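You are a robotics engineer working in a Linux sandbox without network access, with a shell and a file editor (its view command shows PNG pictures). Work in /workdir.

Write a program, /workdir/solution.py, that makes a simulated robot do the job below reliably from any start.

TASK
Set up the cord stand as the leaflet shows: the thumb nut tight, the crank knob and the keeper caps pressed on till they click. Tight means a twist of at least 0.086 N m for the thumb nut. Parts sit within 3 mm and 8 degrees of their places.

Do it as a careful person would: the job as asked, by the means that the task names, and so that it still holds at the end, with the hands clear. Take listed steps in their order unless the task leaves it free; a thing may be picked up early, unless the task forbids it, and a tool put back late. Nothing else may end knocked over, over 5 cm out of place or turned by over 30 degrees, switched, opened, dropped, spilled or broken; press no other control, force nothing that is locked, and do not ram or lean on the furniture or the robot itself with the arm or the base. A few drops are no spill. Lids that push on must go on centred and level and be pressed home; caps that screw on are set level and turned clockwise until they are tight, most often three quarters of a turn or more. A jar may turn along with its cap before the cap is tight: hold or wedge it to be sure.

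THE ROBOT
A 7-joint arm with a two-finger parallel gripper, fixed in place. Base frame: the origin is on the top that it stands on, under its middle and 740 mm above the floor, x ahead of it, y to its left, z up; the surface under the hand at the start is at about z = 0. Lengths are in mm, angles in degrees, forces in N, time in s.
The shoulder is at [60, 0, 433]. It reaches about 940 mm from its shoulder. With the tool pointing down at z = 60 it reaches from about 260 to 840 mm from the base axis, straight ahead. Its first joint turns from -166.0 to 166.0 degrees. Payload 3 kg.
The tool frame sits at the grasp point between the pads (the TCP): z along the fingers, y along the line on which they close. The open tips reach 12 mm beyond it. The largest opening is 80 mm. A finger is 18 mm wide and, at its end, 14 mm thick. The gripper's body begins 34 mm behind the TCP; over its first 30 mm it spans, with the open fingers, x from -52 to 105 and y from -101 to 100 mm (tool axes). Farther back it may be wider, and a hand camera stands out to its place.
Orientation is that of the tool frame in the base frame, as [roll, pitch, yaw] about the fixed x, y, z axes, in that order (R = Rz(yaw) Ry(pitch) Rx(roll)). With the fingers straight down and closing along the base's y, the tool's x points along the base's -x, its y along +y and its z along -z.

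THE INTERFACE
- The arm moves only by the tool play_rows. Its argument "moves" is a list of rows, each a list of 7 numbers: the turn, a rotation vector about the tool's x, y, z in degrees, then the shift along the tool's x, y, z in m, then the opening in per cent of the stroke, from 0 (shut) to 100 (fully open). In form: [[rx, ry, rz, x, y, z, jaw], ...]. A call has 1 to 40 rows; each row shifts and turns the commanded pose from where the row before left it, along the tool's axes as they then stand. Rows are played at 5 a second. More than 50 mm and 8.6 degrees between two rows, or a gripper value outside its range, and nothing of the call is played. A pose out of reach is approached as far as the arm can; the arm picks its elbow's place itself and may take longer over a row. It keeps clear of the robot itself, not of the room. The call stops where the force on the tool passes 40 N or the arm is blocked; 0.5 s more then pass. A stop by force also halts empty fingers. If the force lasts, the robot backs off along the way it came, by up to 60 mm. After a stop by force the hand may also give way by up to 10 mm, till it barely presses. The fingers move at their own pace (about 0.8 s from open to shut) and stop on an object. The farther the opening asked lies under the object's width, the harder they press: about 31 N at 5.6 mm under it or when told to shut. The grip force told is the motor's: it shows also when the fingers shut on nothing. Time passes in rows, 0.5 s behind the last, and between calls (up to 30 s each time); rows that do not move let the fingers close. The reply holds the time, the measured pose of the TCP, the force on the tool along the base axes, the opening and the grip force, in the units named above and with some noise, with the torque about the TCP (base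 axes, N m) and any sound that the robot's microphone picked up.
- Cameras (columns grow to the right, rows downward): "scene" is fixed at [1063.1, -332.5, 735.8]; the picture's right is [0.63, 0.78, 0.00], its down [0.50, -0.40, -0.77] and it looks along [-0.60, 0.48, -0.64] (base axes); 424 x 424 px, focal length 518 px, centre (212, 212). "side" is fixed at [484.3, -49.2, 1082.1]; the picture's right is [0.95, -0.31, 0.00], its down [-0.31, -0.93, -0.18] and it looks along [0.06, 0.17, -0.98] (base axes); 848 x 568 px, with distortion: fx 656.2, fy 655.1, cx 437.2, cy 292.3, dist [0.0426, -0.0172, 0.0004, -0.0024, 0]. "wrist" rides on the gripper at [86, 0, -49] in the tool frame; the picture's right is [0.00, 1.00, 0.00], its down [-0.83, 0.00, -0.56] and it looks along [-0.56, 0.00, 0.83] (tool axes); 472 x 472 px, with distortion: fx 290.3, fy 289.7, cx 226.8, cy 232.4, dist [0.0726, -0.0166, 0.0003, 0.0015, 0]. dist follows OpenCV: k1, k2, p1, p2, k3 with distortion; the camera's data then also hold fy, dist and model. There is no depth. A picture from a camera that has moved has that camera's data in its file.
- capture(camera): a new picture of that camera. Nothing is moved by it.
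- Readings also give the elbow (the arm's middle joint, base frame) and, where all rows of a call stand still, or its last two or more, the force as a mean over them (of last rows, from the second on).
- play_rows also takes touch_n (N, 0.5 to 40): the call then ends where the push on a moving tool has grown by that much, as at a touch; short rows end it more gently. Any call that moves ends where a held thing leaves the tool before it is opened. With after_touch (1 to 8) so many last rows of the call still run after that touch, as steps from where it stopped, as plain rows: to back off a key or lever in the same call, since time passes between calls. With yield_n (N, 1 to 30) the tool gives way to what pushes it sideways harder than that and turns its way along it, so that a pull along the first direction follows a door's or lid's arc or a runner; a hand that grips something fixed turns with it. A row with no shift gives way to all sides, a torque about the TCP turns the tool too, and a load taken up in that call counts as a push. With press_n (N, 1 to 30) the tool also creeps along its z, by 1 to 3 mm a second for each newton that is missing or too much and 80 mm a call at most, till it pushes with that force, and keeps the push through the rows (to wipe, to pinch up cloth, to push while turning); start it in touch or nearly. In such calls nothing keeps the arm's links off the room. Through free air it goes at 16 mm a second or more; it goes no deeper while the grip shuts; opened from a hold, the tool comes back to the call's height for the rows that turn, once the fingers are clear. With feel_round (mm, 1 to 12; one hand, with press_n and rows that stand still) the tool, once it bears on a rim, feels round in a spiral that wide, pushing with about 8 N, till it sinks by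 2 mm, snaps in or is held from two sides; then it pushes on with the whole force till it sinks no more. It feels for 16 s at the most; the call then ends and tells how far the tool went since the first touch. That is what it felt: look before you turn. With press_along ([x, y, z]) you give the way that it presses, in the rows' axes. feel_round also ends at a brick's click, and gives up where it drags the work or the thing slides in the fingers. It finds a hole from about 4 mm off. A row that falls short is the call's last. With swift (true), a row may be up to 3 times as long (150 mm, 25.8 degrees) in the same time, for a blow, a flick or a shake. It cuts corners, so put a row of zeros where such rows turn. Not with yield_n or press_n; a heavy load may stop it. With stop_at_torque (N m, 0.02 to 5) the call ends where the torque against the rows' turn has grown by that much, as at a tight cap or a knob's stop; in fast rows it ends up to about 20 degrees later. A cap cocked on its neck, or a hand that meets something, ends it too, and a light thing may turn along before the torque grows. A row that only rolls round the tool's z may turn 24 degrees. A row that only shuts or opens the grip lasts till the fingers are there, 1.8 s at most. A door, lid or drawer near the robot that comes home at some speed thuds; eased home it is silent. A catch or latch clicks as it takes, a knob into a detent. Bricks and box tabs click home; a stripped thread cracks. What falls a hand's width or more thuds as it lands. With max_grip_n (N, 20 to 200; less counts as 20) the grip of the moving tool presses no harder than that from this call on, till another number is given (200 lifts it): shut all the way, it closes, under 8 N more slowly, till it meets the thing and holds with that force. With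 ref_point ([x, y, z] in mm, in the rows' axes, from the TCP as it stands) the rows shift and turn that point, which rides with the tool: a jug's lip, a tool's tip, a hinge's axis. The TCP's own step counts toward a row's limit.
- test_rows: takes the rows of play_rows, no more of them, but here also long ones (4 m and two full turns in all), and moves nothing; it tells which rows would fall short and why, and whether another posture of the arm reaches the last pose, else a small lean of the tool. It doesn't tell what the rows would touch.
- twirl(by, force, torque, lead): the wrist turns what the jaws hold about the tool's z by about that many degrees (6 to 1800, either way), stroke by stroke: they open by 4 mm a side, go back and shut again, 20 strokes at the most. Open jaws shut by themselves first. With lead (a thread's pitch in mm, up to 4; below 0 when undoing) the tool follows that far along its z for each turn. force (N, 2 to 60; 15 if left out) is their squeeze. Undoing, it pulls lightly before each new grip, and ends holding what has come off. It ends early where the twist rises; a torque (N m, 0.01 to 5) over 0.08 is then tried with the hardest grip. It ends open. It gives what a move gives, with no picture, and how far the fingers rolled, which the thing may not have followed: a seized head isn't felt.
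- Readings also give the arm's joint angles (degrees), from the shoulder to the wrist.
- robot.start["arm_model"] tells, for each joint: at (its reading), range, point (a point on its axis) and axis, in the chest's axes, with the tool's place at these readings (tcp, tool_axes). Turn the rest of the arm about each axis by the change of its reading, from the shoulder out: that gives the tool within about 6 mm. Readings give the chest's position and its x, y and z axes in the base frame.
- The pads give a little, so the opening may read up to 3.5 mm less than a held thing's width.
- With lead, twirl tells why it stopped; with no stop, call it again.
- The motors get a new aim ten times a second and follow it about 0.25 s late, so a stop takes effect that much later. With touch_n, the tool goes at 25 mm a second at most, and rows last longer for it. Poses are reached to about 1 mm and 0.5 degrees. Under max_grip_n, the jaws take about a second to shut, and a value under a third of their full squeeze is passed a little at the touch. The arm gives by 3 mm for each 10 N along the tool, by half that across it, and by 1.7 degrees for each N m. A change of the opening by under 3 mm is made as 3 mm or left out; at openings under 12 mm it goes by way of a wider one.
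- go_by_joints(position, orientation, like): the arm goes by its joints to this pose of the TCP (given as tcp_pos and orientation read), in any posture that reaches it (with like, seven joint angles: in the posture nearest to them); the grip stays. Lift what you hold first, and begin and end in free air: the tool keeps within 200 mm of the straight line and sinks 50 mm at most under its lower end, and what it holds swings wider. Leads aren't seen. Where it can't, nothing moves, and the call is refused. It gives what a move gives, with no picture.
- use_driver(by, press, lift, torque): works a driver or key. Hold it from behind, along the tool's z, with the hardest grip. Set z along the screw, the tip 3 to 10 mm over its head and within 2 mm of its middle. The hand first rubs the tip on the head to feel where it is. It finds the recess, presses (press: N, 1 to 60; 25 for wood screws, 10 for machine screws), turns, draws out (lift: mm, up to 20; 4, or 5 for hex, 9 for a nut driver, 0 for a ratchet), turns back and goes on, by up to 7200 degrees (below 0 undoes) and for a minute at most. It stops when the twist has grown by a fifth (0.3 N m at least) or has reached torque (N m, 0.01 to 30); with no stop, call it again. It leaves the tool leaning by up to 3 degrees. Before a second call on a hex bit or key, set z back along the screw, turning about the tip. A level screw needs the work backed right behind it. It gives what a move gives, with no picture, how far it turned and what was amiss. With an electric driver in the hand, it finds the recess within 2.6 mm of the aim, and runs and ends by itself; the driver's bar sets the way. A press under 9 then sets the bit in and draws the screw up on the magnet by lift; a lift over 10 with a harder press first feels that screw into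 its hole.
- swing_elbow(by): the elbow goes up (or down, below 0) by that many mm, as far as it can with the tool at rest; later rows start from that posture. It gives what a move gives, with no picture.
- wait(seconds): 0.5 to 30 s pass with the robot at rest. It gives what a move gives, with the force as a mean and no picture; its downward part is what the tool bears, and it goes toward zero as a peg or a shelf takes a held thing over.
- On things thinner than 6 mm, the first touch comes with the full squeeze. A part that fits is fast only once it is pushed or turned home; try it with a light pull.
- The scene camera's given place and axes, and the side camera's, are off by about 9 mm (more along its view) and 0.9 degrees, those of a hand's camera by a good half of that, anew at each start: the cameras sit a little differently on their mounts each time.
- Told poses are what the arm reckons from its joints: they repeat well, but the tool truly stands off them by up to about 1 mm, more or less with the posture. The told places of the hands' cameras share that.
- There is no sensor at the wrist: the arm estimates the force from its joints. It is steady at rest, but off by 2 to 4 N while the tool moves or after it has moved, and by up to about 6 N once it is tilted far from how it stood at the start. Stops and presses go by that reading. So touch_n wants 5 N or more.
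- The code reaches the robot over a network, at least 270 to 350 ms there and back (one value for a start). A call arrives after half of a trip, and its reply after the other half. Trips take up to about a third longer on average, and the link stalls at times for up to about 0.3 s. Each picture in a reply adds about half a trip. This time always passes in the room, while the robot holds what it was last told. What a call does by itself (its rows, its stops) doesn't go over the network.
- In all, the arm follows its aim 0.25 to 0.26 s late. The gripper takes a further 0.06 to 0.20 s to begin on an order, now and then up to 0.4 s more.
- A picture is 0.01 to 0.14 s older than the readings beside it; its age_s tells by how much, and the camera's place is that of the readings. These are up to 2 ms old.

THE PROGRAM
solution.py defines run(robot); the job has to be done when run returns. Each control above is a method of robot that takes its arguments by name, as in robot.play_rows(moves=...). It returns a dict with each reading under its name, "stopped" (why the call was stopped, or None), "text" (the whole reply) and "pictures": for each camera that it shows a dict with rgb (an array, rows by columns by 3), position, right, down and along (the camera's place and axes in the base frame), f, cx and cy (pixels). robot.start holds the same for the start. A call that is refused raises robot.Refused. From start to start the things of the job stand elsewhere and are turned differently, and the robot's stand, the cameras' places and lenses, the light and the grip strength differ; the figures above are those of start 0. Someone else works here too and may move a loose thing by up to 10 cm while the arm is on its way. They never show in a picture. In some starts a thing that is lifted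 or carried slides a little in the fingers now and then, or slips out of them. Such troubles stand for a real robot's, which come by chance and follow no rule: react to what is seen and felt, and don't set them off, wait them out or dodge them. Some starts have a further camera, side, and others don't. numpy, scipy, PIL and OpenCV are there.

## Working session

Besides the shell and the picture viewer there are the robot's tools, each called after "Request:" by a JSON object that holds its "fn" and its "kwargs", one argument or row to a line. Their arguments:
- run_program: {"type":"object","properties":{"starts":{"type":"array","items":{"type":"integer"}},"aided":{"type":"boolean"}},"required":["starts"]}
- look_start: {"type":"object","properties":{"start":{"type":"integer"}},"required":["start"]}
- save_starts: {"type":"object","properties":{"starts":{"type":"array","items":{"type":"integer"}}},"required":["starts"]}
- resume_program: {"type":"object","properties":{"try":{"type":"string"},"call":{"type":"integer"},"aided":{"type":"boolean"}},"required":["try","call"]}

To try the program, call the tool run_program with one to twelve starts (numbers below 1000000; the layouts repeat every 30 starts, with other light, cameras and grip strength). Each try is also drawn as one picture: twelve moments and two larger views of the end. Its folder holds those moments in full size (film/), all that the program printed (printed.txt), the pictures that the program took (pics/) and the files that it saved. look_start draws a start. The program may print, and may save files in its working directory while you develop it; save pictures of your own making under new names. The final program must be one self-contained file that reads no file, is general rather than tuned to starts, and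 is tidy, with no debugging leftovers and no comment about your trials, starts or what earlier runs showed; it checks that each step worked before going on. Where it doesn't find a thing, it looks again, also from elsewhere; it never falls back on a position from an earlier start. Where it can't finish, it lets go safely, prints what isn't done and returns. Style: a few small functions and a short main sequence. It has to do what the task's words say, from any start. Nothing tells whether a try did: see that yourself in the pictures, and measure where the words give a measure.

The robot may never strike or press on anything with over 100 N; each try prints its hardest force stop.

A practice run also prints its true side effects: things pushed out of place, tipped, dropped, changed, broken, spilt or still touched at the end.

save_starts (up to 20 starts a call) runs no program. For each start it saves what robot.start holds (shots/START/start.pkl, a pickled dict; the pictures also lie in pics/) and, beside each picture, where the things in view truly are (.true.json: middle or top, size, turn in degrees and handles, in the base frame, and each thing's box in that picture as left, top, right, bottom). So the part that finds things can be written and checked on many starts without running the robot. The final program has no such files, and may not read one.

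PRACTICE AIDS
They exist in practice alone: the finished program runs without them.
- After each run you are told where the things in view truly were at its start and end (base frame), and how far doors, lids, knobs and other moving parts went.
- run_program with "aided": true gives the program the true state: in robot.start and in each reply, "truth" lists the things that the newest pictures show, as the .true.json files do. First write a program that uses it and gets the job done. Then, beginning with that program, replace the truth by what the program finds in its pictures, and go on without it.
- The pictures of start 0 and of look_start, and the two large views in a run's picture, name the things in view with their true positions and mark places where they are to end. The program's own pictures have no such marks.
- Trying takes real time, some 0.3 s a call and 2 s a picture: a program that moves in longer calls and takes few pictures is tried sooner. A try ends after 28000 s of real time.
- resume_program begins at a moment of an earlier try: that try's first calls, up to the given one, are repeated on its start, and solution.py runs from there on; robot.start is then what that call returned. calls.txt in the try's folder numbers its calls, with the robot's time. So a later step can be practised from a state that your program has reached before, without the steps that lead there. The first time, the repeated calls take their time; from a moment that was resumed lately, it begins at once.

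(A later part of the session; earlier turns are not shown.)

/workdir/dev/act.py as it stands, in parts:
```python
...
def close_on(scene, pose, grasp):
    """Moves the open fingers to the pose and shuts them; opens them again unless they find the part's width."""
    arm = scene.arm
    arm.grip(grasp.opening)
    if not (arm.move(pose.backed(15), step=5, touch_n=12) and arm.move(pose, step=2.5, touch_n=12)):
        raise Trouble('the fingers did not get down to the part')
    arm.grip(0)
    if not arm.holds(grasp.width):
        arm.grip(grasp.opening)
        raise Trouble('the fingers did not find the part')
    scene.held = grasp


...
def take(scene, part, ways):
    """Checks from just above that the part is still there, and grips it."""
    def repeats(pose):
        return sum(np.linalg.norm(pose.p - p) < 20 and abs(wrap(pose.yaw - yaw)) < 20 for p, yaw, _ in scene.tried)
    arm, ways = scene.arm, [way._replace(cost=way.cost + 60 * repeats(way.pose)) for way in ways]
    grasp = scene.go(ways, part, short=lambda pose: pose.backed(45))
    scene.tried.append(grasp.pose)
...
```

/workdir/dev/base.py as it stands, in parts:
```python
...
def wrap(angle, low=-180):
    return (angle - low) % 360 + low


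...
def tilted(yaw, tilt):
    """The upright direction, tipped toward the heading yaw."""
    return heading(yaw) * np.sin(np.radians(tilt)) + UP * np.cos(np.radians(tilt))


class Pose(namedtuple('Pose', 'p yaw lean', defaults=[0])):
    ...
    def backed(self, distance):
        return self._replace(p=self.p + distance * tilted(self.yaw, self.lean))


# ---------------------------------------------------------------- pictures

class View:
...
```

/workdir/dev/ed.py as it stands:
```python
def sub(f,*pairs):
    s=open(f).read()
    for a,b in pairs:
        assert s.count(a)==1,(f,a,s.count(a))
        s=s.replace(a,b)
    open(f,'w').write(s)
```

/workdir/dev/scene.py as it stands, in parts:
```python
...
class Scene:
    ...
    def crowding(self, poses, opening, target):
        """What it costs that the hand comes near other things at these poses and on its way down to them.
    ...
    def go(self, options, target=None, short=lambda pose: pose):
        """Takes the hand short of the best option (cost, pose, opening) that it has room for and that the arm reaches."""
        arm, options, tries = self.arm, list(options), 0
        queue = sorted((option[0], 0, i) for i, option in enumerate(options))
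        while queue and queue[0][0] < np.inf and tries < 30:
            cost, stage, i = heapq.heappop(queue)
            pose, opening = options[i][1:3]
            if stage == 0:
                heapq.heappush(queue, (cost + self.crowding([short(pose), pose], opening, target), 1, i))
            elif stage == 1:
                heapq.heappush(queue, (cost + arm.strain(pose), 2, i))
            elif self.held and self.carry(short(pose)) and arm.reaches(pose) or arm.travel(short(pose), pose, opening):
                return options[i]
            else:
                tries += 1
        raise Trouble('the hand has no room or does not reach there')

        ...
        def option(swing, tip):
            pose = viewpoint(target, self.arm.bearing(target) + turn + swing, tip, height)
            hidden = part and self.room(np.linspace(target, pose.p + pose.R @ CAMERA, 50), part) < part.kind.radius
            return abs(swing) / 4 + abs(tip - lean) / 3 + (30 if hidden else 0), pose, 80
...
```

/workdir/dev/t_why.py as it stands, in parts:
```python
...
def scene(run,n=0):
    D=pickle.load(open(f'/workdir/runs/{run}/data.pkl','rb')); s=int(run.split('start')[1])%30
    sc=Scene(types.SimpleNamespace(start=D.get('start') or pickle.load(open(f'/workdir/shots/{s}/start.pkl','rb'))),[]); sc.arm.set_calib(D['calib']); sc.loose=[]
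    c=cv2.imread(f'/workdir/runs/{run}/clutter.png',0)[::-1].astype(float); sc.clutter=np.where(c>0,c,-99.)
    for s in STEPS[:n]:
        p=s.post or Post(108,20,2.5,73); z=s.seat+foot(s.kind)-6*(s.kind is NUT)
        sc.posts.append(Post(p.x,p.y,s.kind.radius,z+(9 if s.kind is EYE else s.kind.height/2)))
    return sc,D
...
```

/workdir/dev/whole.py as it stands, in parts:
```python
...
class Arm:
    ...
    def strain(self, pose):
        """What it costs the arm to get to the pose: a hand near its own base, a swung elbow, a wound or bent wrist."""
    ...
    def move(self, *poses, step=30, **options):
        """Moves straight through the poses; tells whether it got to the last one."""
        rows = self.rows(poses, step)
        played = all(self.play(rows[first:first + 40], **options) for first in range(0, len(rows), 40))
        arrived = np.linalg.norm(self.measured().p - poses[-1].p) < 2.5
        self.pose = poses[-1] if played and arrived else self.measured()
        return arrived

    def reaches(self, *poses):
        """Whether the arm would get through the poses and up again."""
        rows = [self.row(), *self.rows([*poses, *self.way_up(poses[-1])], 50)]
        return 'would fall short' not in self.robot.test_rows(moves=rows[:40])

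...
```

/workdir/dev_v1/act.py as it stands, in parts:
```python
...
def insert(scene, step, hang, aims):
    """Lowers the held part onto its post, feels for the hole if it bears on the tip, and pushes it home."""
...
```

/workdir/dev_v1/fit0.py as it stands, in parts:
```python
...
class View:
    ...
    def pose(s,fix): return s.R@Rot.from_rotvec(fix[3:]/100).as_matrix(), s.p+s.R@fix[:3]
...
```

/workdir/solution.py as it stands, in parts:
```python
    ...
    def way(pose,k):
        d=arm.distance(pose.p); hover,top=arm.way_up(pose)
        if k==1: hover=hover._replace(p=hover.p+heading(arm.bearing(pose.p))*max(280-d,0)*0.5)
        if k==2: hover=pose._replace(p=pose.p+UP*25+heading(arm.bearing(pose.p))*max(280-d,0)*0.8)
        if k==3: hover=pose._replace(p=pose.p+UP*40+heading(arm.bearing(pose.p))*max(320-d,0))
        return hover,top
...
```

```bash
cd /workdir/dev && cat vis.py; cat debug.py
```

```text
from arm import *

# ---------------------------------------------------------------- the parts

# A round part. bevel: at its closed end, 0 if it has none; slab: how much of it, from the top, has its
# colour; looks: its usual width in a picture; gap: its width between the fingers; grip: the grasp point,
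# above its middle. The guide eye is described by its ring, the wheel by its disc.
Kind = namedtuple('Kind', 'name colour radius height bore bevel slab looks gap grip')
EYE = Kind('guide eye', 'pink', 9, 8, 4.5, 0, 8, 16, 8, 6)
DISC = Kind('tension disc', 'steel', 15, 6, 3.5, 0, 1, 30, 30, 11)
SPRING = Kind('spring', 'steel', 6, 16, 0, 0, 16, 14.5, 12, 5.5)
NUT = Kind('thumb nut', 'yellow', 12.5, 13, 3, 0, 13, 25, 25, 7)
ROLLER = Kind('pinch roller', 'grey', 12, 14, 3.5, 0, 14, 26.5, 24, 6.5)
WHEEL = Kind('measuring wheel', 'yellow', 40, 12, 0, 0, 12, 80, 24, 19.5)
KNOB = Kind('crank knob', 'red', 8, 26, 3.5, 2, 26, 22, 16, 7)
SPOOL = Kind('cord spool', 'blue', 25.5, 55, 4.5, 0, 3, 48, 51, 24)
CAP = Kind('keeper cap', 'black', 10, 16, 4.5, 2, 16, 21.5, 20, 5.5)
SHADES = {CAP: -0.9, ROLLER: -0.15, SPRING: -0.1, DISC: 0.2}   # tell the colourless parts apart
CRANK_RADIUS, CRANK_HEIGHT = 28, 12
STEM = 38   # from the middle of a guide eye's ring to its foot
FAN = np.array([heading(a)[:2] for a in range(0, 360, 12)])


def floor_at(p, margin=0):
    x, y = abs(p[..., 0]) - margin, abs(p[..., 1]) - margin
    return np.maximum(*[top * ((x < hx) & (y < hy)) for hx, hy, top in (BOARD, PLATE)])


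def support(kind, p):
    """The height at which such a part usually rests there: a disc on its rails, an eye's ring on its stem."""
    if kind is DISC and any(np.hypot(p[0] - rails.x, p[1] - rails.y) < 15 for rails in DISC_RAILS):
        return 16
    return floor_at(p) + (STEM - EYE.radius) * (kind is EYE)


def half_height(kind, tilt):
    return kind.radius * abs(np.sin(np.radians(tilt))) + kind.height / 2 * abs(np.cos(np.radians(tilt)))


class Part(namedtuple('Part', 'kind centre axis')):
    """A round part; its axis points from the open end to the closed one."""

    def rims(self, view):
        """Points round what has the part's colour; of a spool, that is the flange toward the view."""
        k = self.kind
        side = -1 if k is SPOOL and (view.p - self.centre) @ self.axis < 0 else 1
        profile = [(k.radius, k.slab), (k.radius, k.bevel), (k.radius - k.bevel, 0)]
        ring = circle(0, self.axis, 1, 32)[:, :3]
        return np.vstack([self.end(side) - side * depth * self.axis + radius * ring for radius, depth in profile])

    def end(self, side):
        return self.centre + side * self.axis * self.kind.height / 2

    def edges(self, view):
        """Edge samples on the part's outline, and on the rim and bore of the end that faces the view."""
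        points = self.rims(view)
        pixels = view.project(points)
        ring = cv2.convexHull(pixels.astype(np.float32), returnPoints=False)[:, 0]
        ring = np.r_[ring, ring[0]]
        length = np.r_[0, np.cumsum(np.linalg.norm(np.diff(pixels[ring], axis=0), axis=1))]
        spots = np.linspace(0, length[-1], 48, endpoint=False)
        a, b = (np.array([np.interp(spots + d, length, c, period=length[-1]) for c in points[ring].T]).T for d in (-0.3, 0.3))
        edges = [np.c_[(a + b) / 2, (b - a) / np.linalg.norm(b - a, axis=1)[:, None]]]
        facing = unit(view.p - self.centre) @ self.axis
        if abs(facing) > 0.45 and self.kind.bore and not (self.kind.bevel and facing > 0):
            end = self.end(np.sign(facing))
            edges += [circle(end, self.axis, self.kind.bore, 16), circle(end, self.axis, self.kind.radius, 24)]
        return np.vstack(edges)

    def motions(self, n):
        """The first n ways to move: three shifts, a swing about the upright, a tip."""
        tip = unit(np.cross(self.axis, UP + [1e-3, 0, 0]))
        return np.r_[np.eye(6)[:3], np.c_[np.zeros((2, 3)), [np.cross(self.axis, tip), tip]]][:n]

    def moved(self, change):
        return self._replace(centre=self.centre + change[:3], axis=rotation(change[3:] / 10) @ self.axis)

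    def mean(self, view, mask):
        """The mean of one of the view's masks within the part's outline."""
        inside = np.zeros(view.log.shape[:2], np.uint8)
        cv2.fillConvexPoly(inside, cv2.convexHull(np.int32(view.project(self.rims(view)).round())), 1)
        return view.masks[mask][inside > 0].sum() / max(inside.sum(), 1)

    def cover(self, view):
        return self.mean(view, self.kind.colour)

    def posts(self):
        """The room that the part takes up, however it is turned."""
        (x, y, z), k = self.centre, self.kind
        if k is WHEEL:
            return [Post(x, y, k.radius, z + 3), Post(x, y, k.gap / 2, z + 18)]
        return [Post(x, y, max(k.radius, k.height / 2) + 2, z + max(k.height / 2, 10))]

    @property
    def tilt(self):
        return np.degrees(np.arccos(np.clip(self.axis[2], -1, 1)))


def settled(part):
    """The part moved onto what it rests on, if that is near."""
    around = circle(part.centre, UP, part.kind.radius / 2, 8)[:, :3]
    levels = np.r_[floor_at(around), [support(part.kind, p) for p in around]]
    sunk = min(levels + half_height(part.kind, part.tilt) - part.centre[2], key=abs)
    return part._replace(centre=part.centre + UP * sunk * (abs(sunk) < 5))


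def resting(kind, point):
    """A part as it would usually rest at that point or below it."""
    return Part(kind, np.r_[point[:2], support(kind, point) + half_height(kind, 90 * (kind is EYE))], UP)


def reference_colour(views):
    """The colour half way between the board's and the table's: the pictures' white balance."""
    patches = grid(range(-280, 280, 4), range(-112, -84, 4), BOARD[2]), grid(range(-280, 280, 6), range(-300, -140, 6), 0)
    return np.mean([np.median(np.vstack([v.at(patch)[v.shows(v.project(patch))] for v in views]), 0) for patch in patches], 0)


def morph(mask, how, size):
    return cv2.morphologyEx(np.uint8(mask), how, cv2.getStructuringElement(cv2.MORPH_ELLIPSE, (size, size))) > 0


def colour_masks(view, balance):
    """The pixels of each colour. 'bare' are table, board and plate; 'shade' is the brightness against those."""
    r, light, b = np.moveaxis(np.float32(view.log - balance), -1, 0)
    red, blue = r - light, b - light
    pale = blue + 0.36 * red
    bare = (abs(pale) < 0.11) & (abs(red) < 0.33)
    shade = light - cv2.blur(light * bare, (61, 61)) / (cv2.blur(np.float32(bare), (61, 61)) + 1e-3)
    grey, dull = (pale > 0.125) & (red < 0.19) & (blue < 0.45), (red < 0.4) & (blue < 0.45)
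    masks = {'grey': morph(grey | dull & (shade < -0.8), cv2.MORPH_OPEN, 5),
             'black': morph(grey & (shade < 0.15) | dull & (shade < -0.62), cv2.MORPH_OPEN, 7),
             'steel': morph(grey, cv2.MORPH_CLOSE, 5),
             'yellow': (pale < -0.17) & (shade > -1) | (pale < -0.4),
             'red': (red > 0.55) & (pale > 0.1),
             'blue': morph(blue > 0.44, cv2.MORPH_OPEN, 9),
             'pink': (pale > 0.16) & (red > 0.12) & (red < 0.5)}
    masks = {name: morph(mask, cv2.MORPH_CLOSE, 3) for name, mask in masks.items()}
    return masks | {'bare': bare, 'green': bare & (red < -0.08), 'shade': shade}


def halves(blob):
    """The two ends of a blob that has a waist, as it has where two parts touch."""
    hull = cv2.convexHull(blob, returnPoints=False)[:, 0]
    bays = []
    for first, last in zip(np.sort(hull), np.r_[np.sort(hull)[1:], hull.min() + len(blob)]):
        shore = blob[np.arange(first, last + 1) % len(blob)] - blob[first]
        depths = abs(shore @ unit([shore[-1, 1], -shore[-1, 0]]))
        bays.append((depths.max(), (first + depths.argmax()) % len(blob)))
    (depth, a), (_, b) = sorted(bays)[-2:]
    a, b = sorted((a, b))
    return [blob[a:b + 1], np.r_[blob[b:], blob[:a + 1]]] if depth > 1.5 + len(blob) / 200 else []


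def blobs(view, mask):
    outlines = [c[:, 0] for c in cv2.findContours(np.uint8(mask), cv2.RETR_EXTERNAL, cv2.CHAIN_APPROX_NONE)[0] if len(c) > 11]
    return [b for whole in outlines for b in [whole, *halves(whole)] if len(b) > 11 and view.shows(b, 1).all()]


def oddness(view, blob, kind, point):
    """How much the blob's size differs from what a part of this kind shows at that point."""
    depth = max((point - view.p) @ view.R[:, 2], 1)
    area = (cv2.contourArea(cv2.convexHull(blob)) + len(blob) / 2) * depth / np.linalg.norm(point - view.p)
    return abs(np.log(2 * np.sqrt(area / np.pi) * depth / view.focal[0] / kind.looks))


def sightings(view):
    """Blobs that may be loose parts, as (doubt, part); the parts are taken to be upright."""
    masks = view.masks
    families = [(masks['grey'] | masks['steel'], SHADES), (masks['yellow'], [NUT, WHEEL])]
    for mask, kinds in families + [(masks[kind.colour], [kind]) for kind in (EYE, KNOB, SPOOL)]:
        for blob in blobs(view, mask):
            middle, guesses = (blob.min(0) + blob.max(0)) / 2, []
            shade = np.median(sample(masks['shade'], middle + 0.6 * (blob - middle)))
            for kind in kinds:
                rise = kind.height - kind.slab / 2
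                point = view.hit(middle, rise + support(kind, view.hit(middle, rise + 9)))
                doubt = 10 * oddness(view, blob, kind, point) + 3 * abs(shade - SHADES.get(kind, shade))
                guesses.append((doubt, Part(kind, point - (rise - kind.height / 2) * UP, UP)))
            doubt, part = min(guesses, key=lambda g: g[0])
            around = sample(np.float32(masks['bare']), middle + 1.7 * (blob - middle)).mean()
            distance = np.linalg.norm(part.centre - view.p)
            on_lettering = (abs(part.centre[:2] - [10, -62]) < [50, 12]).all()
            if distance < 450 and (doubt < 9 if part.kind is SPOOL else doubt < 4.5 and around > 0.4):
                yield doubt + distance / 100 - 2 * around + 10 * on_lettering, part


def blob_extents(view, kind, near):
    """How far the blob that is most like the part reaches in each direction of the picture, or None."""
    leeway = max(25, kind.height) * view.focal[0] / np.linalg.norm(near - view.p)
    found = [(np.linalg.norm(b.mean(0) - view.project(near)) / leeway + 2 * oddness(view, b, kind, near), b)
             for b in blobs(view, view.masks[kind.colour])]
    cost, blob = min(found, key=lambda f: f[0], default=(9, None))
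    return (blob @ FAN.T).max(0) + 0.4 if cost < 2.5 else None


def fit_blobs(views, extents, start, freedom, rest):
    """Fits the part's outline to the blobs, with its lowest point near the height rest."""
    def misses(x):
        part = start.moved(x[1:] @ freedom)
        lowest = part.centre[2] - half_height(part.kind, part.tilt)
        return np.concatenate([(v.project(part.rims(v)) @ FAN.T).max(0) + x[0] - e for v, e in zip(views, extents)]
                              + [[x[0], (lowest - rest) / 1.5], x[4:] / 100])
    fit = least_squares(misses, np.zeros(1 + len(freedom)), loss='soft_l1', f_scale=0.7, max_nfev=10)
    fit = least_squares(misses, fit.x, loss='arctan', f_scale=1.2, max_nfev=8)
    return fit.cost / len(views), start.moved(fit.x[1:] @ freedom)


def fit_edges(views, part, freedom):
    """Refines a part's pose on its edges; also gives the share of them that were found."""
    for reach in 3, 2, 1.5:
        edges = [part.edges(v) for v in views]
        found = [snap(v, e, reach, any_edge) for v, e in zip(views, edges)]

        def misses(x):
            change = x @ freedom
            points = [(e[:, :3] - part.centre) @ rotation(change[3:] / 10).T + part.centre + change[:3] for e in edges]
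            return np.concatenate([((v.project(p) - at) * normal).sum(1)[ok]
                                   for v, p, (at, normal, ok) in zip(views, points, found)] + [change / 4])
        fit = least_squares(misses, np.zeros(len(freedom)), loss='cauchy', f_scale=reach / 3, max_nfev=8)
        part = part.moved(fit.x @ freedom)
    return part, (abs(fit.fun[:-6]) < 0.8).sum() / sum(map(len, edges))


def openness(views, part, side):
    """Above 0 if the views show a dark bore in that end of the part, below 0 if they show it closed."""
    end, evidence = part.end(side), 0
    for view in views:
        facing = unit(view.p - end) @ part.axis * side
        bore, face = (np.median(view.at(circle(end, part.axis, r, 16)[:, :3]).mean(1))
                      for r in (0.5 * part.kind.bore, part.kind.radius - 2.5))
        evidence += max(facing - 0.15, 0) * (np.clip(face - bore, 0, 0.6) - 0.22)
    return evidence


def objections(views, part):
    """What speaks against a pose: a bore in the closed end, too dark a shade, a rim sunk into the floor."""
    kind, rims = part.kind, part.rims(views[0])
    wrong_end = openness(views, part, 1) - openness(views, part, -1) if kind.bevel else 0
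    darkness = SHADES.get(kind, -9) - np.mean([part.mean(view, 'shade') for view in views])
    sunk = (floor_at(rims, -3) - rims[:, 2]).max()
    return 12 * wrong_end + 60 * max(darkness - 0.35, 0) + 2 * max(sunk - 4, 0)


def ways_to_rest(kind, near):
    """Starting axes, each with the number of ways it may move and a cost for being unusual."""
    at_edge = np.ptp(floor_at(circle(near, UP, kind.radius + 9, 16))) > 0
    ways = [(UP, 3, 0)] + [(heading(a), 4, 1) for a in range(0, 180, 45)]
    ways += [(tilted(a, 30), 5, 2 if at_edge else 8) for a in range(0, 360, 90)]
    return ways + [(-axis, n, cost + 0.3) for axis, n, cost in ways if kind.bevel]


def hypotheses(views, kind, near):
    """The poses in which the views may show the part, as (cost, misfit of its outline, part), best first."""
    top = near + (kind.height - kind.slab) / 2 * UP
    seen = [(v, e) for v in views for e in [blob_extents(v, kind, top)] if e is not None]
    if len(seen) < 2:
        return []
    views, extents = zip(*seen)
    fits, found = [], []
    for axis, n, cost in ways_to_rest(kind, near):
        start = Part(kind, near, axis)
        rest = support(kind, near) if n < 5 else floor_at(near, -kind.radius)
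        misfit, part = fit_blobs(views, extents, start, start.motions(n), rest)
        fits.append((cost + misfit, misfit, n, part))
    for cost, misfit, n, part in sorted(fits, key=lambda f: f[0]):
        alike = [part.axis @ other.axis for _, _, other in found]
        if len(found) < 5 and all((a if kind.bevel else abs(a)) < 0.98 for a in alike):
            part, share = fit_edges(views, part, part.motions(n)) if kind is not SPRING else (part, 0.7)
            found.append((cost - 0.5 * misfit - 20 * share + objections(views, part), misfit, part))
    return sorted(found, key=lambda f: f[0])


def crank_angle(views, wheel):
    """The heading from the wheel's middle to its crank pin, which is grey where the wheel is yellow."""
    angles = np.arange(0, 360, 0.5)
    tips = wheel.end(1) + CRANK_HEIGHT * wheel.axis + CRANK_RADIUS * np.array([heading(a) for a in angles])
    greyness = [v.at(tips, cv2.GaussianBlur(v.log[..., 2] - v.log[..., 0], (0, 0), 2)) for v in views]
    greyness = np.array([g - np.percentile(g, 30) for g in greyness])
    return angles[np.argmax(greyness.min(0) + 0.2 * greyness.sum(0))]


def stem_direction(views, eye):
    """The way from a guide eye's ring along its stem, of which the upper face shows as steel."""
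    if eye.centre[2] > floor_at(eye.centre) + STEM - 3 and abs(eye.axis[2]) < 0.05:
        return -UP
    ways = np.array([tilted(yaw, tilt) for yaw in range(0, 360, 2) for tilt in range(30, 180, 2)])
    points = eye.centre + EYE.height / 2 * UP + np.arange(14, STEM, 4)[:, None, None] * ways
    steel = [v.at(points, cv2.GaussianBlur(np.float32(v.masks['steel']), (0, 0), 4)).sum(0) for v in views]
    return ways[np.argmax(sum(steel) + np.min(steel, 0))]
"""development only: wraps the solution's functions with logging"""
import functools,time,traceback,pickle,numpy as np
from spy import Spy,log
def install(M,mods=()):
    S={}
    def loc(p): a=S['scene'].arm; return (np.array(p)-a.calib[:3])@a.turn
    def truth(kind,near):
        T=[t for t in (S['spy'].truth or []) if t['name'].split()[-1]==kind.name.split()[-1]]
        if not T: return 'no truth'
        t=min(T,key=lambda t:np.linalg.norm(loc(t['centre'])-near))
        return f"truth d={loc(t['centre'])-near} tilt {t.get('tilt')} yaw {M.wrap(t.get('yaw',0)-S['scene'].arm.calib[3]):.0f}"
    def fmt(x):
        if isinstance(x,M.Part): return f'{x.kind.name}@{x.centre} t{x.tilt:.0f} az{M.azimuth(x.axis):.0f}'
        if isinstance(x,M.Pose): return f'P({x.p} y{M.wrap(x.yaw):.0f} l{x.lean:.0f})'
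        if isinstance(x,M.Grasp): return f'G(c{x.cost:.0f} {fmt(x.pose)} w{x.width}/{x.opening} lay{x.lay:.0f} h{x.height:.0f} {x.ready})'
        if isinstance(x,M.Step): return f'{x.kind.name} {x.seat}'
        if isinstance(x,M.Kind): return x.name
        if isinstance(x,(M.Scene,M.Arm)): return ''
        if isinstance(x,M.View): return 'V'
        if isinstance(x,(list,tuple,range)): return '['+' '.join(fmt(y) for y in list(x)[:6])+']'
        if isinstance(x,(float,np.floating)): return f'{x:.2f}'
        return str(x)
    def wrap(owner,name,after=None,pre=True):
        f=getattr(owner,name,None)
        if f is None: return
        @functools.wraps(f)
        def g(*a,**k):
            if pre: log(f'> {name}',*map(fmt,a),f'[call {S["spy"].n}]')
            try: r=f(*a,**k)
            except M.Trouble as e: log(f'! {name} TROUBLE',e); raise
            if after: after(r,*a,**k)
            return r
        for o in (owner,)+(tuple(mods) if owner is M else ()):
            if hasattr(o,name): setattr(o,name,g)
    init=M.Scene.__init__
    def ini(self,robot,n): S['scene']=self; init(self,robot,n)
    M.Scene.__init__=ini
    def explored(r,sc):
        log('calib',np.round(sc.arm.calib,2).tolist()); log('loose',[f'{d:.1f} '+fmt(p) for d,p in sc.loose])
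        import cv2; cv2.imwrite('clutter.png',np.uint8(np.clip(sc.clutter,0,255))[::-1])
    wrap(M.Scene,'explore',explored)
    def hyp(r,views,kind,near):
        log('  hyp',' | '.join(f'c{h[0]:.1f} m{h[1]:.1f} t{h[2].tilt:.0f}' for h in r[:3]),fmt(r[0][2])+' '+truth(kind,r[0][2].centre) if r else '')
        S.setdefault('hyp',[]).append((kind.name,near,[v.picture for v in views],S['spy'].truth))
    wrap(M,'hypotheses',hyp,False)
    wrap(M.Scene,'inspect'); wrap(M.Scene,'survey')
    wrap(M.Part,'cover',lambda r,p,v:log(f'  cover {r:.2f}',fmt(p),truth(p.kind,p.centre)),False)
    for n in 'mount set_down lower push_home tighten check_seated empty_hand'.split(): wrap(M,n)
    wrap(M,'take',None,False)
    wrap(M.Scene,'carry',lambda r,sc,g: log('  carry',r,fmt(g),f'd{sc.arm.distance(g.p):.0f} rel{M.wrap(g.yaw-sc.arm.bearing(g.p),-135):.0f}',np.round(sc.arm.reply['joint angles']).tolist(),'' if r else sc.arm.reply['stopped']),False)
    wrap(M,'stem_direction',lambda r,v,e:S.__setitem__('stem',r) or log('  stem',np.round(r,2).tolist(),f'az{M.azimuth(r):.0f}',truth(e.kind,e.centre)),False)
    import json,os
    cfg=json.load(open('/workdir/dev/inject.json'))
    play=M.Arm.play
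    def iplay(arm,rows,**k):
        sc=S['scene']
        if cfg and sc.held and arm.opening==0 and arm.gap>3 and not k and len(rows)>1 and S.get('drops',0)<cfg['max']:
            rng=S.setdefault('rng',np.random.default_rng(int(abs(arm.robot.start['tcp_pos'][0])*10)+cfg['seed']))
            if rng.random()<cfg['p']*min(len(rows),30)/30 and S.setdefault('per',{}).get(S['kind'],0)<cfg['per']:
                S['drops']=S.get('drops',0)+1; S['per'][S['kind']]=S['per'].get(S['kind'],0)+1
                n=rng.integers(len(rows)); o=min((arm.gap+6)/0.8,100)
                opened=[r[:6]+[o] for r in rows[n:n+2]]
                arm.robot.play_rows(moves=rows[:n]+opened+[[0]*6+[o]]*2)
                arm.reply=dict(arm.robot.play_rows(moves=[[0]*7]),stopped='the held thing left the tool'); arm.shut_at=arm.measured().p
                log('! DROP',S['kind'],fmt(arm.measured()),f'row {n}/{len(rows)}')
                return False
        return play(arm,rows,**k)
    M.Arm.play=iplay
    fetch=M.fetch
    def fe(scene,kind): S['kind']=kind.name; return fetch(scene,kind)
    M.fetch=fe
    wrap(M.Scene,'go',lambda r,*a,**k: isinstance(r,M.Grasp) and log('> take',fmt(r),f'd{S["scene"].arm.distance(r.pose.p):.0f} rel{M.wrap(r.pose.yaw-S["scene"].arm.bearing(r.pose.p),-135):.0f} [call {S["spy"].n}]'),False)
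    go=M.Scene.go
    def go2(sc,options,target=None,**k):
        options=list(options)
        try: return go(sc,options,target,**k)
        except M.Trouble:
            log('  nogo',len(options),'options',fmt(target),'near:',[f'{d:.0f} '+fmt(p) for d,p in sc.loose if target and np.hypot(*(p.centre-target.centre)[:2])<90])
            S.setdefault('nogo',[]).append(dict(loose=[(d,p.kind.name,p.centre,p.axis) for d,p in sc.loose],posts=[tuple(p) for p in sc.posts],target=target and (target.kind.name,target.centre,target.axis),stem=S.get('stem')))
            raise
    M.Scene.go=go2
    wrap(M.Arm,'travel',lambda r,arm,goal,last,o: r or log('  travel refused',fmt(last),f'd{arm.distance(last.p):.0f} rel{M.wrap(last.yaw-arm.bearing(last.p),-135):.0f}'),False)
    wrap(M,'crank_angle',lambda r,v,w:log('  crank',r,truth(w.kind,w.centre)),False)
    look=M.Arm.look
    def lk(self):
        v=look(self)
        K=S.setdefault('known',{})
        for t in S['spy'].truth or []:
            n=t['name'].split()[-1]; c=np.array(t['centre'])
            if n in('spool','knob','cap','wheel','roller','spring','nut','eye','disc') and not any(np.linalg.norm(c-k)<2.5 for k in K.setdefault(n,[])):
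                K[n].append(c); p=loc(c)
                if S['scene'].balance is not None and np.linalg.norm(p-self.measured().p)>32 and not(abs(p[0])<125 and abs(p[1])<60 and p[2]>40): log('  NEW',n,p,t.get('tilt'),f'[call {S["spy"].n}]')
        if self.opening==0 and S['spy'].truth:
            m=self.measured(); T=[t for t in S['spy'].truth if np.linalg.norm(loc(t['centre'])-m.p)<32]
            log('  inhand',[(t['name'],(loc(t['centre'])-m.p)@m.R,t.get('tilt')) for t in T],'tcp err',m.p-self.pose.p)
        return v
    M.Arm.look=lk
    if hasattr(M,'check_held') and S.get('extra',True):
        ch=M.check_held
        def chk(scene):
            arm=scene.arm
            S.setdefault('held',[]).append((S['kind'],S['spy'].n,arm.look().picture,arm.measured(),S['spy'].truth,arm.reply['finger_gap'])); return ch(scene)
        M.check_held=chk
    def run(robot):
        S['spy']=Spy(robot); t=time.process_time()
        try: M.run(S['spy'])
        except Exception: log(traceback.format_exc()); raise
        finally:
            log('cpu',time.process_time()-t)
            if S.get('scene') is not None: pickle.dump(dict(calib=S['scene'].arm.calib,balance=S['scene'].balance,hyp=S.get('hyp'),nogo=S.get('nogo'),clutter=S['scene'].clutter,start={k:v for k,v in robot.start.items() if k!='pictures'},seat=S.get('seat'),held=[(a,b,c,tuple(d),e,f) for a,b,c,d,e,f in S.get('held',[])]),open('data.pkl','wb'))
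    return run
```

```bash
cd /workdir/dev && cat > /tmp/e.py <<'EOF'
import sys; sys.path.insert(0,'/workdir/dev')
from ed import sub
sub('base.py',("""        return self._replace(p=self.p + distance * tilted(self.yaw, self.lean))
""","""        return self._replace(p=self.p + distance * tilted(self.yaw, self.lean))

    def resembles(self, other):
        return np.linalg.norm(self.p - other.p) < 20 and abs(wrap(self.yaw - other.yaw)) < 20
"""))
sub('scene.py',('''        """Takes the hand short of the best option (cost, pose, opening) that it has room for and that the arm reaches."""
        arm, options, tries = self.arm, list(options), 0
        queue = sorted((option[0], 0, i) for i, option in enumerate(options))
        while queue and queue[0][0] < np.inf and tries < 30:
''','''        """Takes the hand short of the best option (cost, pose, opening) that it has room for and that the arm reaches.
        The costs of crowding, of strain and of being like a refused pose are added as an option comes to the top."""
        arm, options, refused = self.arm, list(options), []
        queue = sorted((option[0], -2, i) for i, option in enumerate(options))
        while queue and queue[0][0] < np.inf and len(refused) < 30:
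'''),('''            if stage == 0:
                heapq.heappush(queue, (cost + self.crowding([short(pose), pose], opening, target), 1, i))
            elif stage == 1:
                heapq.heappush(queue, (cost + arm.strain(pose), 2, i))
''','''            if stage == -2:
                heapq.heappush(queue, (cost + self.crowding([short(pose), pose], opening, target), -1, i))
            elif stage == -1:
                heapq.heappush(queue, (cost + arm.strain(pose), 0, i))
            elif stage < len(refused):
                heapq.heappush(queue, (cost + 20 * sum(map(pose.resembles, refused[stage:])), len(refused), i))
'''),("""                tries += 1
""","""                refused.append(pose)
"""))
sub('act.py',('''    def repeats(pose):
        return sum(np.linalg.norm(pose.p - p) < 20 and abs(wrap(pose.yaw - yaw)) < 20 for p, yaw, _ in scene.tried)
    arm, ways = scene.arm, [way._replace(cost=way.cost + 60 * repeats(way.pose)) for way in ways]
''','''    arm, ways = scene.arm, [way._replace(cost=way.cost + 60 * sum(map(way.pose.resembles, scene.tried))) for way in ways]
'''),("arm.move(pose, step=2.5, touch_n=12)","arm.move(pose, step=1.5, touch_n=12)"))
EOF
python3 /tmp/e.py && python3 mk.py final && cat sm.sh st.sh lg.sh ev.sh; ls /workdir; ls /workdir/tries 2>/dev/null | tail -3
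```

```text
undefined: set() lines 1254 longest 126
eye [(0, 0, 0, 44, 8), (51, 50, -40, 40, 18), (44, 50, -32, 45, 8)]
#!/bin/bash
# short summary of the logs of a run
for d in /workdir/runs/$1_start*; do echo "== $(basename $d) refused $(grep -c 'travel refused' $d/log.txt) takes $(grep -c '> take' $d/log.txt) $(grep '^cpu' $d/log.txt | cut -c1-8)"; grep -E "^! (mount|explore)|Error|thud|left the tool|stops so far: .*[0-9] N'\]|crack" $d/log.txt | grep -v "stops so far" | cut -c1-${2:-170} | uniq -c | head -${3:-8}; done
#!/bin/bash
# st.sh run from to : the events of one step
sed -n "/^> mount.*$2/,/^> mount.*$3/p" ../runs/$1/log.txt | grep -E "^! (mount|DROP)|^> (take|mount|survey)|  hyp|carry False|left the tool|NEW|refused|TOUCH.*$4" | grep -v "touch_n': 6" | sed -E 's/ J \[[^]]*\]//; s/ \| c[^@]*@/ @/; s/ +/ /g; s/ \[call ([0-9]+)\]/ #\1/; s/ truth d=/ e/' | cut -c1-140
#!/bin/bash
# compact view of a run's log
grep -v -E "^   #.*(go_by_joints 0  t.*\] $|play_rows [0-9]+  t=[0-9]+ .*[0-9]\] $|'touch_n': 12.*[0-9]\] $)" $1/log.txt | sed -E 's/ J \[[^]]*\]//; s/ t[0-9]+ az-?[0-9]+ truth/ truth/' | cut -c1-${2:-250}
#!/bin/bash
# events of a log
grep -E "^! (DROP|mount)|^> (take|set_down|survey)|  hyp|  stem|left the tool|refused|feel_round|TOUCH.*" $1/log.txt | sed -E 's/ J \[[^]]*\]//; s/ t[0-9]+ az-?[0-9]+ truth/ truth/; s/guide eye|tension disc|keeper cap|cord spool|thumb nut|pinch roller|crank knob|measuring wheel//; s/ +/ /g; s/.press_along.: \[[^]]*\]//' | cut -c1-${2:-150}
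dev
dev_v1
pics
runs
shots
solution.py
start0
```

Request:
{"fn": "run_program", "kwargs": {
  "starts": [30,31,32,33,34,35]
}}

```text
start 30: the program ran to its end; ended at 1898 s after 958 calls; force stops 0; side effects: none; picture: runs/040_start30/film.png
truly, at the start (base frame, mm): cord spool middle [211.0, 374.0, 33.0], turned -57.0 degrees; guide eye middle [245.0, 220.0, 33.0], turned 90.0 degrees; tension disc middle [683.0, 215.0, 19.0], turned 0.0 degrees; cord spool middle [411.0, 372.0, 33.0], turned 13.0 degrees; guide eye middle [315.0, 220.0, 33.0], turned 90.0 degrees; tension disc middle [738.0, 215.0, 19.0], turned 0.0 degrees; tension spring middle [813.0, 108.0, 5.0], turned -159.0 degrees; measuring wheel middle [700.0, 338.0, 21.0], turned 167.0 degrees; pinch roller middle [776.0, 62.0, 7.0], turned -99.0 degrees; thumb nut middle [493.0, 63.0, 7.0], turned 144.0 degrees; crank knob middle [792.0, 183.0, 17.0], turned 135.0 degrees; keeper cap middle [203.0, 121.0, 17.0], turned 10.0 degrees; keeper cap middle [290.0, 57.0, 8.0], turned -156.0 degrees; keeper cap middle [574.0, 51.0, 8.0], turned 3.0 degrees
truly, at the end (base frame, mm): cord spool middle [407.0, 272.0, 51.0], turned -28.0 degrees; guide eye middle [466.0, 205.0, 47.0], turned 0.0 degrees; tension disc middle [507.0, 234.0, 52.0], turned 30.0 degrees; cord spool middle [408.0, 197.0, 51.0], turned 40.0 degrees; guide eye middle [466.0, 265.0, 47.0], turned 0.0 degrees; tension disc middle [508.0, 235.0, 58.0], turned -45.0 degrees; tension spring middle [507.0, 235.0, 69.0], turned -33.0 degrees; measuring wheel middle [585.0, 255.0, 61.0], turned -1.0 degrees; pinch roller middle [585.0, 201.0, 56.0], turned -40.0 degrees; thumb nut middle [507.0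, 235.0, 83.0], turned 132.0 degrees; crank knob middle [613.0, 255.0, 74.0], turned -35.0 degrees; keeper cap middle [407.0, 197.0, 88.0], turned -25.0 degrees; keeper cap middle [585.0, 255.0, 81.0], turned -140.0 degrees; keeper cap middle [407.0, 273.0, 88.0], turned 33.0 degrees; cord stand base middle [505.0, 235.0, 51.0], turned 0.0 degrees; cord stand parts board middle [505.0, 235.0, 10.0], turned 0.0 degrees
The cord stand is set up.

start 31: the program ran to its end; ended at 1555 s after 816 calls; force stops 0; side effects: none; picture: runs/040_start31/film.png
truly, at the start (base frame, mm): cord spool middle [402.0, -171.0, 37.0], turned 98.0 degrees; guide eye middle [270.0, -195.0, 33.0], turned 0.0 degrees; tension disc middle [265.0, -633.0, 19.0], turned -90.0 degrees; cord spool middle [380.0, -248.0, 37.0], turned 14.0 degrees; guide eye middle [270.0, -265.0, 33.0], turned 0.0 degrees; tension disc middle [265.0, -688.0, 19.0], turned -90.0 degrees; tension spring middle [147.0, -807.0, 8.0], turned 52.0 degrees; measuring wheel middle [350.0, -663.0, 21.0], turned -90.0 degrees; pinch roller middle [218.0, -692.0, 16.0], turned -75.0 degrees; thumb nut middle [104.0, -432.0, 7.0], turned 114.0 degrees; crank knob middle [177.0, -714.0, 17.0], turned 13.0 degrees; keeper cap middle [61.0, -215.0, 8.0], turned -52.0 degrees; keeper cap middle [281.0, -157.0, 17.0], turned -109.0 degrees; keeper cap middle [53.0, -466.0, 8.0], turned 77.0 degrees; cord stand base middle [285.0, -455.0, 51.0], turned -90.0 degrees; cord stand parts board middle [285.0, -455.0, 10.0], turned -90.0 degrees
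truly, at the end (base frame, mm): cord spool middle [247.0, -358.0, 51.0], turned 113.0 degrees; guide eye middle [255.0, -415.0, 47.0], turned 90.0 degrees; tension disc middle [285.0, -457.0, 52.0], turned -60.0 degrees; cord spool middle [323.0, -357.0, 51.0], turned -1.0 degrees; guide eye middle [315.0, -416.0, 47.0], turned 90.0 degrees; tension disc middle [285.0, -457.0, 58.0], turned -30.0 degrees; tension spring middle [285.0, -457.0, 69.0], turned 14.0 degrees; measuring wheel middle [305.0, -535.0, 61.0], turned -90.0 degrees; pinch roller middle [251.0, -535.0, 56.0], turned -60.0 degrees; thumb nut middle [285.0, -457.0, 83.0], turned 59.0 degrees; crank knob middle [305.0, -563.0, 74.0], turned 88.0 degrees; keeper cap middle [305.0, -535.0, 81.0], turned -138.0 degrees; keeper cap middle [247.0, -357.0, 88.0], turned -124.0 degrees; keeper cap middle [323.0, -357.0, 88.0], turned 107.0 degrees; cord stand base middle [285.0, -455.0, 51.0], turned -90.0 degrees; cord stand parts board middle [285.0, -455.0, 10.0], turned -90.0 degrees
The cord stand is set up.

start 32: the program ran to its end; ended at 1860 s after 921 calls; force stops 0; side effects: none; picture: runs/040_start32/film.png
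truly, at the start (base frame, mm): cord spool middle [779.0, 307.0, 37.0], turned 26.0 degrees; guide eye middle [689.0, 379.0, 33.0], turned -45.0 degrees; tension disc middle [376.0, 72.0, 19.0], turned -135.0 degrees; cord spool middle [674.0, 152.0, 33.0], turned -162.0 degrees; guide eye middle [640.0, 329.0, 33.0], turned -45.0 degrees; tension disc middle [337.0, 33.0, 19.0], turned -135.0 degrees; tension spring middle [247.0, 97.0, 8.0], turned -101.0 degrees; measuring wheel middle [441.0, -26.0, 21.0], turned -86.0 degrees; pinch roller middle [234.0, -34.0, 7.0], turned -42.0 degrees; thumb nut middle [348.0, 205.0, 7.0], turned -55.0 degrees; crank knob middle [279.0, 71.0, 17.0], turned -12.0 degrees; keeper cap middle [609.0, 511.0, 8.0], turned 15.0 degrees; keeper cap middle [604.0, 434.0, 17.0], turned -69.0 degrees; keeper cap middle [392.0, 222.0, 17.0], turned 47.0 degrees; cord stand base middle [516.0, 184.0, 51.0], turned -135.0 degrees; cord stand leaflet middle [728.0, 1.0, 133.0], turned -133.0 degrees
truly, at the end (base frame, mm): cord spool middle [612.0, 227.0, 51.0], turned 26.0 degrees; guide eye middle [566.0, 191.0, 47.0], turned 45.0 degrees; tension disc middle [515.0, 183.0, 52.0], turned -150.0 degrees; cord spool middle [558.0, 280.0, 51.0], turned -31.0 degrees; guide eye middle [523.0, 234.0, 47.0], turned 45.0 degrees; tension disc middle [515.0, 183.0, 58.0], turned -95.0 degrees; tension spring middle [515.0, 183.0, 69.0], turned 35.0 degrees; measuring wheel middle [474.0, 113.0, 61.0], turned -135.0 degrees; pinch roller middle [436.0, 152.0, 56.0], turned -33.0 degrees; thumb nut middle [515.0, 183.0, 83.0], turned -90.0 degrees; crank knob middle [454.0, 94.0, 74.0], turned -31.0 degrees; keeper cap middle [474.0,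 113.0, 81.0], turned 29.0 degrees; keeper cap middle [559.0, 280.0, 88.0], turned -84.0 degrees; keeper cap middle [613.0, 227.0, 88.0], turned 32.0 degrees; cord stand base middle [516.0, 184.0, 51.0], turned -135.0 degrees; cord stand parts board middle [516.0, 184.0, 10.0], turned -135.0 degrees
pinch roller: the part is no longer there
The cord stand is set up.

start 33: the program ran to its end; ended at 1609 s after 808 calls; force stops 0; side effects: none; picture: runs/040_start33/film.png
truly, at the start (base frame, mm): cord spool middle [744.0, -366.0, 37.0], turned -104.0 degrees; guide eye middle [755.0, -270.0, 33.0], turned -90.0 degrees; tension disc middle [317.0, -265.0, 19.0], turned 180.0 degrees; cord spool middle [479.0, -415.0, 35.0], turned -11.0 degrees; guide eye middle [685.0, -270.0, 33.0], turned -90.0 degrees; tension disc middle [262.0, -265.0, 19.0], turned 180.0 degrees; tension spring middle [234.0, -152.0, 8.0], turned 25.0 degrees; measuring wheel middle [287.0, -350.0, 21.0], turned 180.0 degrees; pinch roller middle [239.0, -112.0, 7.0], turned -26.0 degrees; thumb nut middle [499.0, -105.0, 7.0], turned -54.0 degrees; crank knob middle [253.0, -202.0, 17.0], turned -114.0 degrees; keeper cap middle [768.0, -128.0, 8.0], turned -72.0 degrees; keeper cap middle [723.0, -83.0, 8.0], turned -3.0 degrees; keeper cap middle [628.0, -171.0, 17.0], turned -163.0 degrees; cord stand leaflet middle [466.0, -563.0, 133.0], turned 179.0 degrees; blue cloth middle [75.0, -532.0, 22.0], its own corners [[53.0, -558.0, 9.0], [-66.0, -537.0, 10.0], [21.0, -584.0, 25.0], [155.0, -454.0, 1.0]], 21% lying open
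truly, at the end (base frame, mm): cord spool middle [593.0, -323.0, 51.0], turned 151.0 degrees; guide eye middle [536.0, -315.0, 47.0], turned -180.0 degrees; tension disc middle [493.0, -285.0, 52.0], turned 165.0 degrees; cord spool middle [593.0, -247.0, 51.0], turned 106.0 degrees; guide eye middle [536.0, -255.0, 47.0], turned 0.0 degrees; tension disc middle [493.0, -285.0, 58.0], turned 180.0 degrees; tension spring middle [493.0, -284.0, 69.0], turned 11.0 degrees; measuring wheel middle [416.0, -305.0, 61.0], turned 179.0 degrees; pinch roller middle [415.0, -251.0, 56.0], turned -78.0 degrees; thumb nut middle [493.0, -285.0, 83.0], turned -105.0 degrees; crank knob middle [388.0, -305.0, 74.0], turned -150.0 degrees; keeper cap middle [593.0, -247.0, 88.0], turned -117.0 degrees; keeper cap middle [415.0, -305.0, 81.0], turned -64.0 degrees; keeper cap middle [593.0, -323.0, 88.0], turned -177.0 degrees; cord stand base middle [495.0, -285.0, 51.0], turned 180.0 degrees; cord stand parts board middle [495.0, -285.0, 10.0], turned 180.0 degrees
The cord stand is set up.

start 34: the program ran to its end; ended at 1604 s after 800 calls; force stops 0; side effects: none; picture: runs/040_start34/film.png
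truly, at the start (base frame, mm): cord spool middle [722.0, 298.0, 37.0], turned -7.0 degrees; guide eye middle [689.0, 378.0, 33.0], turned -45.0 degrees; tension disc middle [376.0, 72.0, 19.0], turned -135.0 degrees; cord spool middle [580.0, 85.0, 37.0], turned 133.0 degrees; guide eye middle [640.0, 329.0, 33.0], turned -45.0 degrees; tension disc middle [337.0, 33.0, 19.0], turned -135.0 degrees; tension spring middle [291.0, 105.0, 17.0], turned 165.0 degrees; measuring wheel middle [435.0, -42.0, 21.0], turned 120.0 degrees; pinch roller middle [230.0, -41.0, 7.0], turned -6.0 degrees; thumb nut middle [396.0, 324.0, 7.0], turned 39.0 degrees; crank knob middle [242.0, 34.0, 17.0], turned -171.0 degrees; keeper cap middle [552.0, 547.0, 8.0], turned 96.0 degrees; keeper cap middle [508.0, 517.0, 8.0], turned 87.0 degrees; keeper cap middle [291.0, 161.0, 8.0], turned -54.0 degrees; cord stand base middle [516.0, 184.0, 51.0], turned -135.0 degrees; cord stand parts board middle [516.0, 184.0, 10.0], turned -135.0 degrees
truly, at the end (base frame, mm): cord spool middle [613.0, 226.0, 51.0], turned -7.0 degrees; guide eye middle [567.0, 191.0, 47.0], turned 44.0 degrees; tension disc middle [515.0, 182.0, 52.0], turned -120.0 degrees; cord spool middle [559.0, 281.0, 51.0], turned 133.0 degrees; guide eye middle [524.0, 234.0, 47.0], turned 46.0 degrees; tension disc middle [516.0, 182.0, 58.0], turned -105.0 degrees; tension spring middle [516.0, 183.0, 69.0], turned -146.0 degrees; measuring wheel middle [475.0, 113.0, 61.0], turned -133.0 degrees; pinch roller middle [436.0, 151.0, 56.0], turned -30.0 degrees; thumb nut middle [515.0, 182.0, 83.0], turned -28.0 degrees; crank knob middle [455.0, 93.0, 74.0], turned -48.0 degrees; keeper cap middle [474.0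, 113.0, 81.0], turned 36.0 degrees; keeper cap middle [559.0, 280.0, 88.0], turned 87.0 degrees; keeper cap middle [613.0, 226.0, 88.0], turned -68.0 degrees; cord stand base middle [517.0, 184.0, 51.0], turned -135.0 degrees; cord stand parts board middle [517.0, 184.0, 10.0], turned -135.0 degrees
The cord stand is set up.

start 35: the program ran to its end; ended at 1622 s after 809 calls; force stops 0; side effects: none; picture: runs/040_start35/film.png
truly, at the start (base frame, mm): cord spool middle [703.0, -326.0, 37.0], turned 143.0 degrees; guide eye middle [705.0, -270.0, 33.0], turned -90.0 degrees; tension disc middle [267.0, -265.0, 19.0], turned 180.0 degrees; cord spool middle [470.0, -402.0, 37.0], turned -172.0 degrees; guide eye middle [635.0, -270.0, 33.0], turned -90.0 degrees; tension disc middle [212.0, -265.0, 19.0], turned 180.0 degrees; tension spring middle [65.0, -193.0, 8.0], turned 121.0 degrees; measuring wheel middle [222.0, -364.0, 21.0], turned -49.0 degrees; pinch roller middle [166.0, -144.0, 12.0], turned 178.0 degrees; thumb nut middle [371.0, -120.0, 7.0], turned 12.0 degrees; crank knob middle [161.0, -271.0, 17.0], turned -50.0 degrees; keeper cap middle [700.0, -127.0, 8.0], turned -104.0 degrees; keeper cap middle [764.0, -187.0, 8.0], turned -172.0 degrees; keeper cap middle [467.0, -105.0, 8.0], turned -177.0 degrees; cord stand leaflet middle [391.0, -558.0, 133.0], turned -180.0 degrees; blue cloth middle [25.0, -532.0, 22.0], its own corners [[3.0, -558.0, 9.0], [-116.0, -537.0, 10.0], [-29.0, -584.0, 25.0], [105.0, -454.0, 1.0]], 21% lying open
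truly, at the end (base frame, mm): cord spool middle [543.0, -323.0, 51.0], turned 144.0 degrees; guide eye middle [485.0, -315.0, 47.0], turned 0.0 degrees; tension disc middle [443.0, -285.0, 52.0], turned 180.0 degrees; cord spool middle [543.0, -247.0, 51.0], turned -172.0 degrees; guide eye middle [486.0, -256.0, 47.0], turned 0.0 degrees; tension disc middle [443.0, -285.0, 58.0], turned 180.0 degrees; tension spring middle [444.0, -285.0, 69.0], turned 22.0 degrees; measuring wheel middle [366.0, -305.0, 61.0], turned -179.0 degrees; pinch roller middle [366.0, -252.0, 56.0], turned -145.0 degrees; thumb nut middle [443.0, -285.0, 83.0], turned -43.0 degrees; crank knob middle [338.0, -306.0, 74.0], turned -175.0 degrees; keeper cap middle [365.0, -305.0, 81.0], turned 167.0 degrees; keeper cap middle [543.0, -247.0, 88.0], turned -158.0 degrees; keeper cap middle [543.0, -323.0, 88.0], turned -177.0 degrees; cord stand base middle [445.0, -285.0, 51.0], turned 180.0 degrees; cord stand parts board middle [445.0, -285.0, 10.0], turned 180.0 degrees
The cord stand is set up.
```

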